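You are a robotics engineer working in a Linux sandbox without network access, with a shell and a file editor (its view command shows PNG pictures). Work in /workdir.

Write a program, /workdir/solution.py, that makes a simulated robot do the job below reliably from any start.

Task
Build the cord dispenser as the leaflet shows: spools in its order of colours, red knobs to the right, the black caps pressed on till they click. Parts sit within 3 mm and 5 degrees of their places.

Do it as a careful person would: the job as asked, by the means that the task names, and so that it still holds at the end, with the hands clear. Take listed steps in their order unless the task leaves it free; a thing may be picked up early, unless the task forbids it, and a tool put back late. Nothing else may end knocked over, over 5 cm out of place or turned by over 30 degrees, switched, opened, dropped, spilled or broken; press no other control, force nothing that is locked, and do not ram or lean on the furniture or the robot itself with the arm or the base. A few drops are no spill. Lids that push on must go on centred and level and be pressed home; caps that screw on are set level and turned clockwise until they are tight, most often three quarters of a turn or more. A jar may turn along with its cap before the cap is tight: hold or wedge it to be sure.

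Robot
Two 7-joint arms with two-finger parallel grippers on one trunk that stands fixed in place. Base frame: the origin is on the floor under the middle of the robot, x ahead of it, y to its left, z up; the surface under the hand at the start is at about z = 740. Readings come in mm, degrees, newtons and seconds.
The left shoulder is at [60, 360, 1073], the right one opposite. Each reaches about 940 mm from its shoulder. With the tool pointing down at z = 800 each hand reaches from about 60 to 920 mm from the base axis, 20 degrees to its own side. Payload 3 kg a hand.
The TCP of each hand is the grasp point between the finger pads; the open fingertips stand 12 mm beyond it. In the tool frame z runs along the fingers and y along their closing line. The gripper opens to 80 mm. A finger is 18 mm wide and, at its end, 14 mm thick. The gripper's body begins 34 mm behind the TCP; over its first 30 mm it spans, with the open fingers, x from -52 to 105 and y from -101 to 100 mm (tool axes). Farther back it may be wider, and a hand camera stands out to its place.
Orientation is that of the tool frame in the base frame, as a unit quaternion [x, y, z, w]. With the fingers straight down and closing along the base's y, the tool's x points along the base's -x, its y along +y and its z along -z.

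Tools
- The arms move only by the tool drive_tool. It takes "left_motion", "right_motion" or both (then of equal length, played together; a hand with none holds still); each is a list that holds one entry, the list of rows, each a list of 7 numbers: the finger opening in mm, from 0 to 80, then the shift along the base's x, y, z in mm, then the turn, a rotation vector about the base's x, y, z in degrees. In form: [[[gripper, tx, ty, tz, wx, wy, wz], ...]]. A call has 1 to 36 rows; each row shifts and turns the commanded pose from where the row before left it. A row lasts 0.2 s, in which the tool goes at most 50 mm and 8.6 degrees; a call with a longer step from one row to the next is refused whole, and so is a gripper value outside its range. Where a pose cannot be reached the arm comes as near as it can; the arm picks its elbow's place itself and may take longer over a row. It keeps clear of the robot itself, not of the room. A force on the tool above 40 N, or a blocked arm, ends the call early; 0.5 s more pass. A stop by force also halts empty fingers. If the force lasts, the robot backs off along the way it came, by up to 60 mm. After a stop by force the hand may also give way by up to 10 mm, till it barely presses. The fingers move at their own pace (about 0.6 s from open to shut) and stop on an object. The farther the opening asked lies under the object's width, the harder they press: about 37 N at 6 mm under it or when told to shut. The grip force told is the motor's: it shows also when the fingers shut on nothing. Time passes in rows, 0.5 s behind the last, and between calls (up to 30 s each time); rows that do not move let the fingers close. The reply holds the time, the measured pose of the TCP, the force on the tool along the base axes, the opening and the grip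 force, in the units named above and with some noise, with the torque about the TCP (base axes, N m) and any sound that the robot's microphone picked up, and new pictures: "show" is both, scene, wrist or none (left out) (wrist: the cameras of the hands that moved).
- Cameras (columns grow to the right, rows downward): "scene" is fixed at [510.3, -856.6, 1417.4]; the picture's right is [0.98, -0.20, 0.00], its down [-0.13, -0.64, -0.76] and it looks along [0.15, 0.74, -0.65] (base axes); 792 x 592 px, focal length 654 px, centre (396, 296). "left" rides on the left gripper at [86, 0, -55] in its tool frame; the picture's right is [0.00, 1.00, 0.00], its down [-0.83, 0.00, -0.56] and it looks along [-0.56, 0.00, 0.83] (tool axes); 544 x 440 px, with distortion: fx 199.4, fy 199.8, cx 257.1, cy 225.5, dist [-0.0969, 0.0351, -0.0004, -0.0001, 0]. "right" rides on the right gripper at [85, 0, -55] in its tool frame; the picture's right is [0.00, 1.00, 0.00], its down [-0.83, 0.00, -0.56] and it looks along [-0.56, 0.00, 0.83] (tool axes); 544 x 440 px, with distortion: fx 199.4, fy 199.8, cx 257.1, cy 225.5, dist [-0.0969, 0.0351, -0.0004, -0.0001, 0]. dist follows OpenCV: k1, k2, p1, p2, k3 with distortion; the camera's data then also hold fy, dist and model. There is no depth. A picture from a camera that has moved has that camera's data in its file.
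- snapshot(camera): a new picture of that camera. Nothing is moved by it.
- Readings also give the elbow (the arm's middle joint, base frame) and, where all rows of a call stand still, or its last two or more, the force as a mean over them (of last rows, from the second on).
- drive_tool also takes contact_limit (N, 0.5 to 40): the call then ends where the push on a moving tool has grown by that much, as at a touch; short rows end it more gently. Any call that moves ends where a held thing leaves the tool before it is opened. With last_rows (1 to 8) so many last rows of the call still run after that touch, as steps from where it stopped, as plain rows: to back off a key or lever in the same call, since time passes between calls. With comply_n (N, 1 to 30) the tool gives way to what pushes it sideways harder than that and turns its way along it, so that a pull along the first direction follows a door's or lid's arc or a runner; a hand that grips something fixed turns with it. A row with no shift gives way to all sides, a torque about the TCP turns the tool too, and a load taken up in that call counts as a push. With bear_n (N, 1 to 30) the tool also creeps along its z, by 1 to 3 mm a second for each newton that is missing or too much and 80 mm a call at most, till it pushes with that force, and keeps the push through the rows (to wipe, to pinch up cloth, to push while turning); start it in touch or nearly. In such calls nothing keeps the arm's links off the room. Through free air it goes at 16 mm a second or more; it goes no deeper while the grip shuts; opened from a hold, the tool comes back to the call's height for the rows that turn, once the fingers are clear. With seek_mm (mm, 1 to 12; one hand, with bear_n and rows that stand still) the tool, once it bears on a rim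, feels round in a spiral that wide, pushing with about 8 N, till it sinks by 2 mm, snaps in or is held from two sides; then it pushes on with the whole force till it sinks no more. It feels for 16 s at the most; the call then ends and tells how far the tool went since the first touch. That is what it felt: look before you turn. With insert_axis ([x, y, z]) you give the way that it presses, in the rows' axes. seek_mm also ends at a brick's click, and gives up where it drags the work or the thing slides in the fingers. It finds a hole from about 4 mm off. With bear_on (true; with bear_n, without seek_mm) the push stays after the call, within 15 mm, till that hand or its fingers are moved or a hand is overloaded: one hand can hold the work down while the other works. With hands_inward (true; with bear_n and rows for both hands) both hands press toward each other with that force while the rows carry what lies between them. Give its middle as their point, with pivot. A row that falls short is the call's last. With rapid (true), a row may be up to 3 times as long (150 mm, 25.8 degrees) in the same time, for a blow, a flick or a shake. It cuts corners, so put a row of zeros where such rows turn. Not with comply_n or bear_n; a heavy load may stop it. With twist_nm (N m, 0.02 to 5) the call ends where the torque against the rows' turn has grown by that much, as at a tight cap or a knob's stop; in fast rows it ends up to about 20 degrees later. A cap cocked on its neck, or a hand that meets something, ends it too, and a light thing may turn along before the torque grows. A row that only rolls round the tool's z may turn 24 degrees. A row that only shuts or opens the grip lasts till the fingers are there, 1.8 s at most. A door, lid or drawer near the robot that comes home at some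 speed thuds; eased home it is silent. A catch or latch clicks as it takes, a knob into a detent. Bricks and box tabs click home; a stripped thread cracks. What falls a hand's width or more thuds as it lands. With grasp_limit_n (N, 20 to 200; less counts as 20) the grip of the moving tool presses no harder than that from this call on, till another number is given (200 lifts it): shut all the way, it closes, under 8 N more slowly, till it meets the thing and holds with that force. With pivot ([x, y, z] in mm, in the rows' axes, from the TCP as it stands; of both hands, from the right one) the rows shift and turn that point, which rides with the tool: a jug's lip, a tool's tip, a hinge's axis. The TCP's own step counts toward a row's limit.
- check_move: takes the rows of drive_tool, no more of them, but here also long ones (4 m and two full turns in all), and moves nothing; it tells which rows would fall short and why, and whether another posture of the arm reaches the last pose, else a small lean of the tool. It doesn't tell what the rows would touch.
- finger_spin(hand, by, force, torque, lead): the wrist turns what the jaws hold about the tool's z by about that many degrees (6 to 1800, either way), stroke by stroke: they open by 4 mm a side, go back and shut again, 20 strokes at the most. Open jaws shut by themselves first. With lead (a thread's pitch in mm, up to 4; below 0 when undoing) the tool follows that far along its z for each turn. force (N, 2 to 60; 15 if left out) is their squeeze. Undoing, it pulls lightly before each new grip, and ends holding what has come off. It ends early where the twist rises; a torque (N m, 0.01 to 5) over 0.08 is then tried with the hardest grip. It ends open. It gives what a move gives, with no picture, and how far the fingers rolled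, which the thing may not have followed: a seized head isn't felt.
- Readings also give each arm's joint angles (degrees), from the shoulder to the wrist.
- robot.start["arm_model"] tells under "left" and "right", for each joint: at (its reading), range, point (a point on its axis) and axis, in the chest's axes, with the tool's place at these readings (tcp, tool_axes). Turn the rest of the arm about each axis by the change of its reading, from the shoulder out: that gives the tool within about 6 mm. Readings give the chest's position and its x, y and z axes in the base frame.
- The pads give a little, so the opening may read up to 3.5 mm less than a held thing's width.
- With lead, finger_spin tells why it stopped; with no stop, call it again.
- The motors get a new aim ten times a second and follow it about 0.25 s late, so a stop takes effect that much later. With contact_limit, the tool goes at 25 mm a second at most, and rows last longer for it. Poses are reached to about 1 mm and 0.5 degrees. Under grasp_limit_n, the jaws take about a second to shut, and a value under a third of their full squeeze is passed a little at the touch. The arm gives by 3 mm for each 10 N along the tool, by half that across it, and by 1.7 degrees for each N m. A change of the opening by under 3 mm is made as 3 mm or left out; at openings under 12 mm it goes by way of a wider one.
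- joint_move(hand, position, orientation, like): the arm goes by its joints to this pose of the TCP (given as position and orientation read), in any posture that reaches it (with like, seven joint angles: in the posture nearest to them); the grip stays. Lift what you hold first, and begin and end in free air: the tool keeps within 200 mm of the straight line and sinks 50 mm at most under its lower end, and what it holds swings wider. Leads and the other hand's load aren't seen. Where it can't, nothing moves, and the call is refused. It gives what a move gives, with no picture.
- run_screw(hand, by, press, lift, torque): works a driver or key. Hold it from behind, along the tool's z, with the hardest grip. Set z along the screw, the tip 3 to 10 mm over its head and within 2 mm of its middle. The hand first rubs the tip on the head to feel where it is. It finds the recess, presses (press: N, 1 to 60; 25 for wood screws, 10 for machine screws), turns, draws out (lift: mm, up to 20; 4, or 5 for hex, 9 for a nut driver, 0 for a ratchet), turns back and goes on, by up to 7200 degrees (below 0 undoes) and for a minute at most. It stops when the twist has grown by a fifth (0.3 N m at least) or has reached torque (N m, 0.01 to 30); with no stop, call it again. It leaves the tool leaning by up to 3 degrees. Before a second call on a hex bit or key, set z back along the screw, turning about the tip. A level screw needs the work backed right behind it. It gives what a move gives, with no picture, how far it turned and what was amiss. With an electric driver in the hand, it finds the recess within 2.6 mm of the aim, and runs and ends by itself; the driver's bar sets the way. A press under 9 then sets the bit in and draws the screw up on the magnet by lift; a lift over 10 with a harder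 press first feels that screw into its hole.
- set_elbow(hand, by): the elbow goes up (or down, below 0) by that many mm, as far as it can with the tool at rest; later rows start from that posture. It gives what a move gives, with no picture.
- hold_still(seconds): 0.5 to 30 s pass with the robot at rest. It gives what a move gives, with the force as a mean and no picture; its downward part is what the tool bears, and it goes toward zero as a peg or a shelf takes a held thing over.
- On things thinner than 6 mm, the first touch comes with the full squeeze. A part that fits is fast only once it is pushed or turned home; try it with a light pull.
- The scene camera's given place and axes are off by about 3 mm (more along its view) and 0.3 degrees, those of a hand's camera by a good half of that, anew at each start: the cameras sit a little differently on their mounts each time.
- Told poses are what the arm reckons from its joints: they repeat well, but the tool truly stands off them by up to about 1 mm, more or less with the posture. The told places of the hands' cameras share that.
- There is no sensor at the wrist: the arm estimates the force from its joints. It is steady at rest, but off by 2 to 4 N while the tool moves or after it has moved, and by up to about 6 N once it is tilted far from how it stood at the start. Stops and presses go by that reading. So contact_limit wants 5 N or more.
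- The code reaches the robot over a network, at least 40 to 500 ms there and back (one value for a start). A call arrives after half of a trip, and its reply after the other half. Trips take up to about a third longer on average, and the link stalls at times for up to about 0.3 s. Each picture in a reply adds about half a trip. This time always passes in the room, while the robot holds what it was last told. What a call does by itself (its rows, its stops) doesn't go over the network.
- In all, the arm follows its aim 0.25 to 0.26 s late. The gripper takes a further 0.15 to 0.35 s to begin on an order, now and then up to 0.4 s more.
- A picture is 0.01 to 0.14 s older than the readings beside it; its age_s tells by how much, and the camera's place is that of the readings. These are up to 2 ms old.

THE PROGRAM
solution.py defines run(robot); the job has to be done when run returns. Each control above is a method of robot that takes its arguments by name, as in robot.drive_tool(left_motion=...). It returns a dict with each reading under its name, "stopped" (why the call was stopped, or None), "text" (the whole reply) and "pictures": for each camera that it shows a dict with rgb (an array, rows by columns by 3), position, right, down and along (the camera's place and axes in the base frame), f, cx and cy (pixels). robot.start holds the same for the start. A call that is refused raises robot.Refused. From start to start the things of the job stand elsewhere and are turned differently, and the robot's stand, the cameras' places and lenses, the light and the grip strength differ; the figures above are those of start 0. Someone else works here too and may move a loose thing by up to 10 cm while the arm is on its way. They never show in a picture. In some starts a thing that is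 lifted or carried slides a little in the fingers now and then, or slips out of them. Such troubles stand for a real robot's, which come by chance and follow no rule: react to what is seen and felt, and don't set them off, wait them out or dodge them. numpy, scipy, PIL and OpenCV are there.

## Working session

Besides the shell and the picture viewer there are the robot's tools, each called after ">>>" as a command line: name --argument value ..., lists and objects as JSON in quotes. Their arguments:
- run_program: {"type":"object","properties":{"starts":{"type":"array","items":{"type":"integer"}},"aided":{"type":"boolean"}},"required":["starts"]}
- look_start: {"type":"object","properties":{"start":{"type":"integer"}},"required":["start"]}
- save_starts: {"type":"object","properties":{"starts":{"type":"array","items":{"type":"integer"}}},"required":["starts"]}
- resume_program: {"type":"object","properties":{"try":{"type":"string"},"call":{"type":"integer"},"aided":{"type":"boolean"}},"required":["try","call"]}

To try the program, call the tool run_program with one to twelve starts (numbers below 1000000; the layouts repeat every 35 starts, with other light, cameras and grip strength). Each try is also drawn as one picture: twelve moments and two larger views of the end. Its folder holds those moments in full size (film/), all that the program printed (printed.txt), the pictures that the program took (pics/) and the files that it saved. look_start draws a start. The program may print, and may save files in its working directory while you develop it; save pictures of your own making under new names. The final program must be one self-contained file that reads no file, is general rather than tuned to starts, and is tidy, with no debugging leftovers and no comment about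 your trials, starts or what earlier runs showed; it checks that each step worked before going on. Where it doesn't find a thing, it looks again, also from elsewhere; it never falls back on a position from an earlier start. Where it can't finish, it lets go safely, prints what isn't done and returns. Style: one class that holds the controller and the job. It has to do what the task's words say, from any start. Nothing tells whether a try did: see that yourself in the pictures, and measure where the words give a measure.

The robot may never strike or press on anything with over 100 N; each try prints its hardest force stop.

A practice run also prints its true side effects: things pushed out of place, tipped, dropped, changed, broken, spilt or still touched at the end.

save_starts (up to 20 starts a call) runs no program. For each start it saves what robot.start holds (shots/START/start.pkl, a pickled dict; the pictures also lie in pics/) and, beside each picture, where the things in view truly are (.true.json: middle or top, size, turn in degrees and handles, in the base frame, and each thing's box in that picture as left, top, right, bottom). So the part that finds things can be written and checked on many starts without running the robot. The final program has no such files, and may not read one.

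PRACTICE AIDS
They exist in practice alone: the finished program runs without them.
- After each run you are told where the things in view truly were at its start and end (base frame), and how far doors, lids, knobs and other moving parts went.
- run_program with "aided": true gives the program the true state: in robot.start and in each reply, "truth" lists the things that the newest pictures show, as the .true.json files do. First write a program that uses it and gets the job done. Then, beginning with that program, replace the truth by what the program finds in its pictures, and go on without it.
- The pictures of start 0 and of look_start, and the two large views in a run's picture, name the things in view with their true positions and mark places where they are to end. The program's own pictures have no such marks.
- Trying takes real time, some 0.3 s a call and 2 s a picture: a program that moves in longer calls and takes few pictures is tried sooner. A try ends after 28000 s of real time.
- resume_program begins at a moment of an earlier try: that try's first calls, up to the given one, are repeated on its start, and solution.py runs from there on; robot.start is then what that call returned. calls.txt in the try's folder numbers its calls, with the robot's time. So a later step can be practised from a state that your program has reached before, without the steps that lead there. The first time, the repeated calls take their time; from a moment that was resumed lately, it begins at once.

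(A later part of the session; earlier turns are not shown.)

View /workdir/w/a.png

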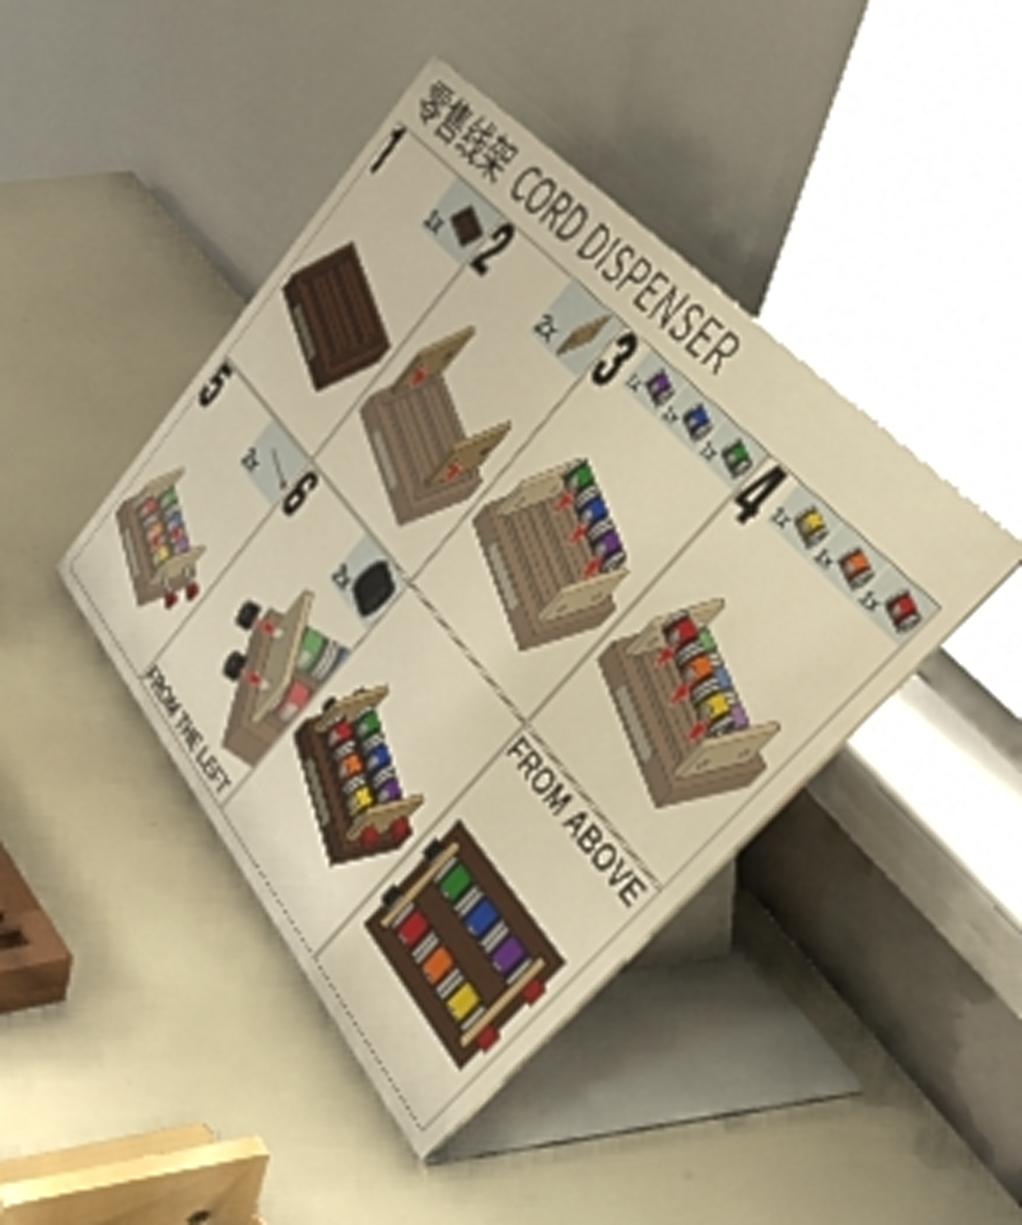

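View /workdir/w/b.png

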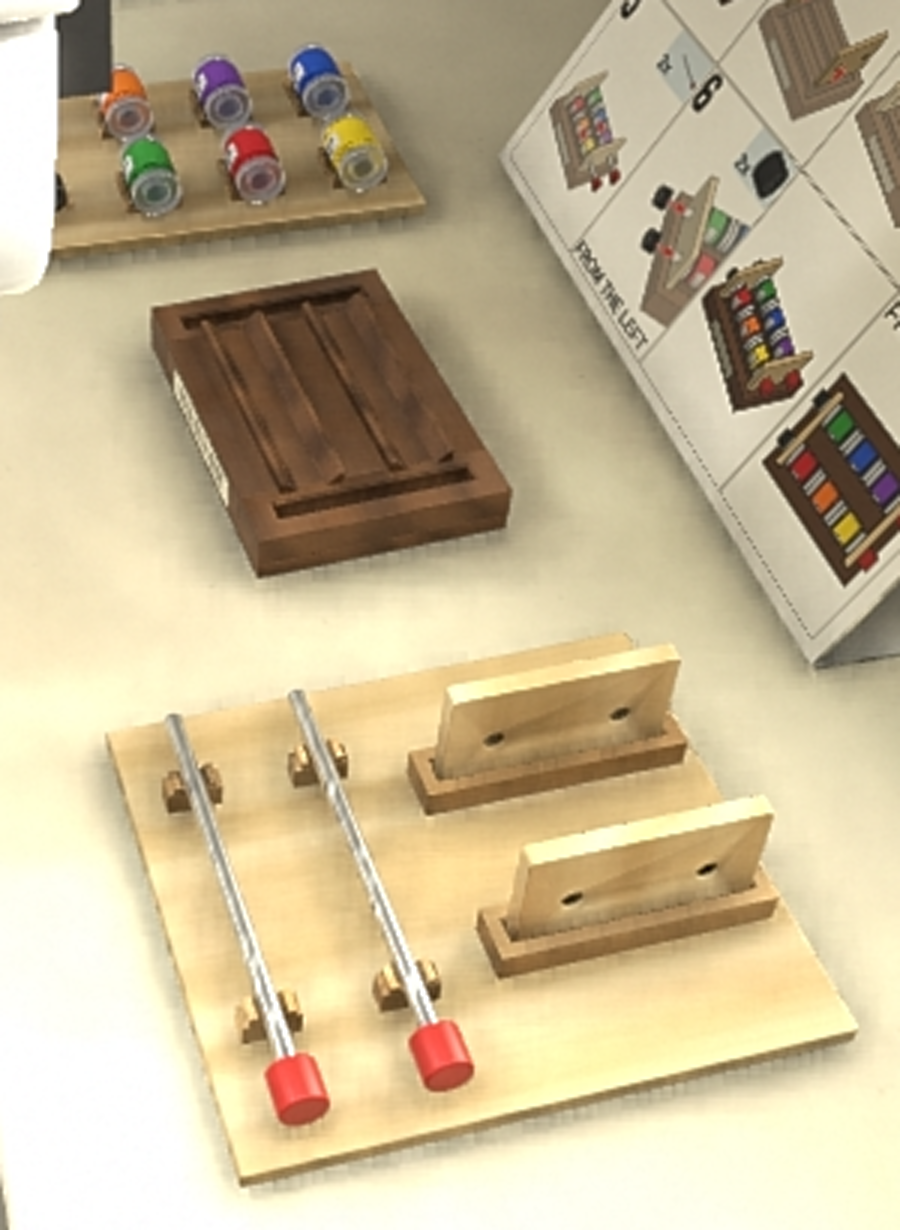

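```bash
cd /workdir; python3 -c "
import cv2,numpy as np
for k in range(0,36,12):
    ims=[]
    for s in range(k,k+12):
        im=cv2.imread(f'shots/{s}/pics/000_scene.png')
        im=cv2.resize(im,(528,395),interpolation=cv2.INTER_AREA)
        cv2.putText(im,str(s),(5,25),0,0.9,(0,0,255),2)
        ims.append(im)
    cv2.imwrite(f'w/m{k}.png',np.vstack([np.hstack(ims[i:i+3]) for i in range(0,12,3)]))
"
python3 - <<'E'
import json,pickle
for s in range(40):
    T={}
    for c in ['scene','left','right']:
        for t in json.load(open(f'shots/{s}/pics/000_{c}.true.json'))['things']:
            T[(t['name'],tuple(t['centre']))]=t
    d=pickle.load(open(f'shots/{s}/start.pkl','rb'))
    def g(n): return [(t['centre'],t['yaw'],t['size']) for k,t in T.items() if k[0]==n]
    print(s,'P',g('dispenser plinth'),'SB',g('spool board'),'RB',g('rod board'))
    print('    L',d['left_position'],'R',d['right_position'],'chest',d['chest position'],'cam',d['pictures']['scene']['position'], sorted(set(k[0] for k in T if 'cord spool' not in k[0] and k[0] not in ['dispenser plinth','spool board','rod board','dispenser cheek','spool rod','rod cap'])))
E
```

```text
0 P [([749.0, -135.0, 757.0], -86.0, [184.0, 128.0, 35.0])] SB [([740.0, 120.0, 749.0], -90.0, [164.0, 244.0, 18.0])] RB [([730.0, -414.0, 753.0], -87.0, [210.0, 244.0, 27.0])]
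    L [656.7, 205.4, 1086.7] R [550.2, -345.6, 1056.9] chest [0.0, 0.1, 1073.1] cam [ 510.3 -856.6 1417.4] ['spool pack']
1 P [([747.0, -83.0, 757.0], -109.0, [184.0, 128.0, 35.0])] SB [([740.0, 170.0, 749.0], -90.0, [164.0, 244.0, 18.0])] RB []
    L [612.1, 196.3, 1001.5] R [490.2, -180.0, 1000.8] chest [0.0, 0.1, 1073.0] cam [ 465.1 -136.6 1782.3] ['spool pack']
2 P [([798.0, -148.0, 757.0], -112.0, [184.0, 128.0, 35.0])] SB [([790.0, 120.0, 749.0], -90.0, [164.0, 244.0, 18.0])] RB [([790.0, -411.0, 753.0], -90.0, [210.0, 244.0, 27.0])]
    L [585.1, 117.8, 1081.2] R [556.8, -373.0, 1000.2] chest [0.2, -0.2, 1073.0] cam [ 484.4 -778.2 1516.4] ['calculator']
3 P [([731.0, -216.0, 757.0], -86.0, [184.0, 128.0, 35.0])] SB [([740.0, 20.0, 749.0], -90.0, [164.0, 244.0, 18.0])] RB []
    L [574.3, 113.6, 1013.1] R [491.1, -414.4, 1095.5] chest [-0.1, 0.0, 1073.1] cam [ 446.6 -702.5 1634.4] ['spool pack']
4 P [([787.0, -119.0, 757.0], -87.0, [184.0, 128.0, 35.0])] SB [([790.0, 120.0, 749.0], -90.0, [164.0, 244.0, 18.0])] RB []
    L [653.4, 250.3, 1009.0] R [513.1, -344.5, 1024.1] chest [0.0, 0.1, 1072.9] cam [ 502.7 -820.8 1390.1] ['spool pack']
5 P [([713.0, -107.0, 757.0], -86.0, [184.0, 128.0, 35.0])] SB [([740.0, 170.0, 749.0], -90.0, [164.0, 244.0, 18.0])] RB [([739.0, -356.0, 753.0], -93.0, [210.0, 244.0, 27.0])]
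    L [548.8, 171.4, 1029.1] R [614.7, -322.2, 995.5] chest [-0.1, -0.0, 1072.8] cam [ 340.3  693.4 1102.3] ['spool pack']
6 P [([749.0, -82.0, 757.0], -89.0, [184.0, 128.0, 35.0])] SB [([740.0, 170.0, 749.0], -90.0, [164.0, 244.0, 18.0])] RB []
    L [570.0, 245.4, 1039.0] R [525.2, -251.3, 1082.1] chest [-0.1, 0.1, 1073.0] cam [ 403.3 -794.4 1395.2] ['spool pack']
7 P [([775.0, -63.0, 757.0], -96.0, [184.0, 128.0, 35.0])] SB [([790.0, 170.0, 749.0], -90.0, [164.0, 244.0, 18.0])] RB [([791.0, -359.0, 753.0], -93.0, [210.0, 244.0, 27.0])]
    L [517.3, 152.6, 1063.6] R [535.8, -309.4, 994.3] chest [0.1, 0.1, 1073.1] cam [ 469.6 -719.8 1520.1] ['calculator']
8 P [([773.0, -81.0, 757.0], -105.0, [184.0, 128.0, 35.0])] SB [([790.0, 170.0, 749.0], -90.0, [164.0, 244.0, 18.0])] RB [([769.0, -358.0, 753.0], -77.0, [210.0, 244.0, 27.0])]
    L [510.2, 136.5, 1094.2] R [631.6, -252.0, 1052.9] chest [0.1, -0.1, 1073.0] cam [ 585.7  598.5 1431. ] []
9 P [([756.0, -63.0, 757.0], -98.0, [184.0, 128.0, 35.0])] SB [([790.0, 170.0, 749.0], -90.0, [164.0, 244.0, 18.0])] RB [([780.0, -367.0, 753.0], -88.0, [210.0, 244.0, 27.0])]
    L [539.8, 192.1, 1094.8] R [597.4, -207.2, 1076.3] chest [0.1, -0.0, 1072.8] cam [ 577.6  184.3 1743.2] ['spool pack']
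10 P [([743.0, -101.0, 757.0], -98.0, [184.0, 128.0, 35.0])] SB [([740.0, 170.0, 749.0], -90.0, [164.0, 244.0, 18.0])] RB []
    L [563.1, 263.9, 1070.8] R [494.7, -216.7, 1091.3] chest [0.2, -0.1, 1073.0] cam [ 543.6 -735.  1486.1] ['spool pack']
11 P [([761.0, -147.0, 757.0], -112.0, [184.0, 128.0, 35.0])] SB [([790.0, 120.0, 749.0], -90.0, [164.0, 244.0, 18.0])] RB [([780.0, -415.0, 753.0], -92.0, [210.0, 244.0, 27.0])]
    L [643.2, 133.4, 1092.0] R [569.2, -304.9, 1028.4] chest [-0.0, 0.1, 1073.0] cam [ 487.4  502.6 1461.1] ['spool pack']
12 P [([719.0, -189.0, 757.0], -107.0, [184.0, 128.0, 35.0])] SB [([740.0, 70.0, 749.0], -90.0, [164.0, 244.0, 18.0])] RB []
    L [638.3, 126.7, 1062.7] R [505.2, -277.7, 990.4] chest [-0.1, -0.0, 1073.0] cam [ 542.3 -916.6 1440.9] ['spool pack']
13 P [([735.0, -149.0, 757.0], -85.0, [184.0, 128.0, 35.0])] SB [([740.0, 120.0, 749.0], -90.0, [164.0, 244.0, 18.0])] RB []
    L [626.9, 169.3, 1004.5] R [471.3, -282.4, 1011.9] chest [0.0, 0.1, 1073.3] cam [ 399.8 -684.  1601. ] ['spool pack']
14 P [([749.0, -143.0, 757.0], -84.0, [184.0, 128.0, 35.0])] SB [([740.0, 120.0, 749.0], -90.0, [164.0, 244.0, 18.0])] RB [([731.0, -400.0, 753.0], -85.0, [210.0, 244.0, 27.0])]
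    L [512.8, 115.4, 1050.7] R [483.4, -317.4, 1049.0] chest [-0.0, -0.1, 1072.9] cam [ 390.8 -880.6 1341.9] ['spool pack']
15 P [([713.0, -125.0, 757.0], -90.0, [184.0, 128.0, 35.0])] SB [([740.0, 120.0, 749.0], -90.0, [164.0, 244.0, 18.0])] RB [([726.0, -406.0, 753.0], -86.0, [210.0, 244.0, 27.0])]
    L [569.0, 162.5, 1030.3] R [542.7, -292.4, 1024.0] chest [-0.2, -0.1, 1073.1] cam [ 401.2 -371.2 1755.4] ['spool pack']
16 P [([773.0, -61.0, 757.0], -97.0, [184.0, 128.0, 35.0])] SB [] RB [([765.0, -351.0, 753.0], -125.0, [210.0, 244.0, 27.0])]
    L [370.4, 642.7, 1001.3] R [632.8, -223.9, 1015.9] chest [0.1, -0.1, 1072.8] cam [ 338.   715.1 1747.9] ['spool pack']
17 P [([711.0, -98.0, 757.0], -77.0, [184.0, 128.0, 35.0])] SB [([741.0, 167.0, 749.0], -93.0, [164.0, 244.0, 18.0])] RB [([727.0, -354.0, 753.0], -81.0, [210.0, 244.0, 27.0])]
    L [662.2, 199.7, 1028.3] R [561.3, -264.4, 1028.9] chest [0.0, -0.1, 1073.0] cam [ 385.9  902.6 1545.6] ['spool pack']
18 P [([725.0, -110.0, 757.0], -96.0, [184.0, 128.0, 35.0])] SB [([740.0, 120.0, 749.0], -90.0, [164.0, 244.0, 18.0])] RB []
    L [534.3, 141.0, 1002.5] R [581.9, -381.5, 1094.0] chest [-0.1, 0.2, 1073.1] cam [ 487.2  -74.1 1777.8] ['spool pack']
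19 P [([712.0, -228.0, 757.0], -118.0, [184.0, 128.0, 35.0])] SB [] RB []
    L [427.7, 562.7, 1001.2] R [417.1, -305.5, 1069.0] chest [0.1, 0.2, 1072.9] cam [ 260.8  715.9 1615.6] ['spool pack']
20 P [([772.0, -98.0, 757.0], -68.0, [184.0, 128.0, 35.0])] SB [([790.0, 170.0, 749.0], -90.0, [164.0, 244.0, 18.0])] RB []
    L [560.2, 244.8, 1041.9] R [467.1, -240.6, 1024.0] chest [0.2, -0.1, 1072.9] cam [ 509.   392.8 1613. ] ['spool pack']
21 P [([704.0, -133.0, 757.0], -121.0, [184.0, 128.0, 35.0])] SB [([740.0, 120.0, 749.0], -90.0, [164.0, 244.0, 18.0])] RB []
    L [535.9, 209.6, 1086.0] R [506.9, -231.4, 1074.8] chest [-0.1, -0.0, 1073.1] cam [ 447.3 -840.3 1377.7] ['spool pack']
22 P [([771.0, -67.0, 757.0], -71.0, [184.0, 128.0, 35.0])] SB [([790.0, 170.0, 749.0], -90.0, [164.0, 244.0, 18.0])] RB [([788.0, -356.0, 753.0], -93.0, [210.0, 244.0, 27.0])]
    L [618.8, 173.3, 1070.3] R [596.1, -338.0, 1009.4] chest [-0.2, 0.1, 1073.0] cam [ 538.7 -171.3 1782.7] ['calculator']
23 P [([702.0, -139.0, 757.0], -91.0, [184.0, 128.0, 35.0])] SB [([740.0, 120.0, 749.0], -90.0, [164.0, 244.0, 18.0])] RB []
    L [626.2, 140.5, 1055.2] R [465.5, -222.6, 988.8] chest [0.1, -0.0, 1073.0] cam [ 384.4 -666.7 1588.6] ['spool pack']
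24 P [([703.0, -127.0, 757.0], -112.0, [184.0, 128.0, 35.0])] SB [([740.0, 120.0, 749.0], -90.0, [164.0, 244.0, 18.0])] RB []
    L [574.4, 158.9, 1002.8] R [537.4, -289.5, 1059.1] chest [0.2, 0.1, 1073.0] cam [ 490.5 -237.6 1789.1] ['spool pack']
25 P [([721.0, -255.0, 757.0], -73.0, [184.0, 128.0, 35.0])] SB [] RB [([730.0, -512.0, 753.0], -83.0, [210.0, 244.0, 27.0])]
    L [430.9, 557.1, 1015.2] R [518.7, -420.9, 1049.4] chest [-0.0, 0.1, 1072.9] cam [ 264.9  638.3 1691.7] ['spool pack']
26 P [([769.0, -106.0, 757.0], -56.0, [184.0, 128.0, 35.0])] SB [([790.0, 170.0, 749.0], -90.0, [164.0, 244.0, 18.0])] RB []
    L [583.2, 250.0, 1038.8] R [548.1, -331.9, 1068.7] chest [0.2, 0.2, 1072.9] cam [ 541.8 -825.1 1399.2] ['spool pack']
27 P [([736.0, -99.0, 757.0], -74.0, [184.0, 128.0, 35.0])] SB [([740.0, 170.0, 749.0], -90.0, [164.0, 244.0, 18.0])] RB [([734.0, -363.0, 753.0], -91.0, [210.0, 244.0, 27.0])]
    L [673.5, 181.8, 1069.8] R [585.4, -239.5, 1087.7] chest [0.1, -0.1, 1073.1] cam [ 220.8 -736.6 1391.7] ['spool pack']
28 P [([779.0, -106.0, 757.0], -79.0, [184.0, 128.0, 35.0])] SB [([790.0, 170.0, 749.0], -90.0, [164.0, 244.0, 18.0])] RB [([772.0, -359.0, 753.0], -83.0, [210.0, 244.0, 27.0])]
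    L [568.3, 241.2, 1048.4] R [551.0, -278.4, 1039.6] chest [-0.1, -0.0, 1073.0] cam [ 469.5 -838.4 1368. ] ['spool pack']
29 P [([742.0, -123.0, 757.0], -78.0, [184.0, 128.0, 35.0])] SB [([740.0, 120.0, 749.0], -90.0, [164.0, 244.0, 18.0])] RB []
    L [676.1, 177.8, 1012.0] R [575.5, -379.0, 1077.8] chest [0.1, 0.0, 1072.9] cam [ 470.6 -140.1 1787.1] ['spool pack']
30 P [([728.0, -118.0, 757.0], -62.0, [184.0, 128.0, 35.0])] SB [([740.0, 120.0, 749.0], -90.0, [164.0, 244.0, 18.0])] RB []
    L [594.6, 210.5, 1014.1] R [605.9, -347.6, 1061.9] chest [-0.1, 0.0, 1072.9] cam [ 485.8  -86.1 1776.9] ['spool pack']
31 P [([719.0, -88.0, 757.0], -55.0, [184.0, 128.0, 35.0])] SB [([740.0, 170.0, 749.0], -90.0, [164.0, 244.0, 18.0])] RB []
    L [532.1, 235.4, 1019.8] R [537.9, -191.1, 1086.6] chest [-0.0, -0.3, 1073.0] cam [ 270.7 -760.5 1373.2] ['spool pack']
32 P [([798.0, -62.0, 757.0], -74.0, [184.0, 128.0, 35.0])] SB [([790.0, 170.0, 749.0], -90.0, [164.0, 244.0, 18.0])] RB [([785.0, -363.0, 753.0], -104.0, [210.0, 244.0, 27.0])]
    L [518.1, 156.5, 1081.9] R [532.4, -270.8, 1085.2] chest [0.2, -0.1, 1073.1] cam [ 544.1  493.6 1538.4] ['calculator']
33 P [([797.0, -62.0, 757.0], -84.0, [184.0, 128.0, 35.0])] SB [([790.0, 170.0, 749.0], -90.0, [164.0, 244.0, 18.0])] RB []
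    L [595.1, 185.5, 1076.2] R [489.1, -179.0, 1068.8] chest [0.0, 0.0, 1073.0] cam [ 542.6 -798.4 1433.9] ['spool pack']
34 P [([772.0, -64.0, 757.0], -89.0, [184.0, 128.0, 35.0])] SB [] RB [([776.0, -368.0, 753.0], -89.0, [210.0, 244.0, 27.0])]
    L [487.2, 174.1, 1070.1] R [534.8, -237.2, 1027.4] chest [-0.0, 0.0, 1073.0] cam [ 407.3  337.9 1623.3] ['calculator', 'spool pack']
35 P [([749.0, -135.0, 757.0], -86.0, [184.0, 128.0, 35.0])] SB [([740.0, 120.0, 749.0], -90.0, [164.0, 244.0, 18.0])] RB [([730.0, -414.0, 753.0], -87.0, [210.0, 244.0, 27.0])]
    L [511.7, 154.6, 1088.6] R [484.9, -279.2, 1051.4] chest [-0.0, -0.1, 1072.9] cam [ 516.4  459.7 1528.3] ['spool pack']
36 P [([747.0, -83.0, 757.0], -109.0, [184.0, 128.0, 35.0])] SB [([740.0, 170.0, 749.0], -90.0, [164.0, 244.0, 18.0])] RB [([728.0, -359.0, 753.0], -91.0, [210.0, 244.0, 27.0])]
    L [547.0, 154.3, 989.0] R [556.1, -236.0, 1031.5] chest [-0.1, 0.1, 1073.1] cam [ 204.1 -730.9 1348.6] ['spool pack']
37 P [([798.0, -148.0, 757.0], -112.0, [184.0, 128.0, 35.0])] SB [([790.0, 120.0, 749.0], -90.0, [164.0, 244.0, 18.0])] RB []
    L [623.8, 245.3, 1074.5] R [525.5, -315.1, 1022.9] chest [0.1, -0.0, 1073.1] cam [  382.6 -1068.1  1626.6] ['spool pack']
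38 P [([731.0, -216.0, 757.0], -86.0, [184.0, 128.0, 35.0])] SB [([740.0, 20.0, 749.0], -90.0, [164.0, 244.0, 18.0])] RB []
    L [642.0, 143.0, 1042.6] R [534.8, -369.1, 1055.0] chest [-0.1, 0.1, 1073.0] cam [ 239.3  455.3 1239.1] ['spool pack']
39 P [([787.0, -120.0, 757.0], -87.0, [184.0, 128.0, 35.0])] SB [([790.0, 120.0, 749.0], -90.0, [164.0, 244.0, 18.0])] RB [([780.0, -399.0, 753.0], -86.0, [210.0, 244.0, 27.0])]
    L [562.5, 202.3, 1067.5] R [596.8, -257.1, 1065.1] chest [-0.2, -0.1, 1073.1] cam [ 586.8  396.3 1586.9] ['spool pack']
```

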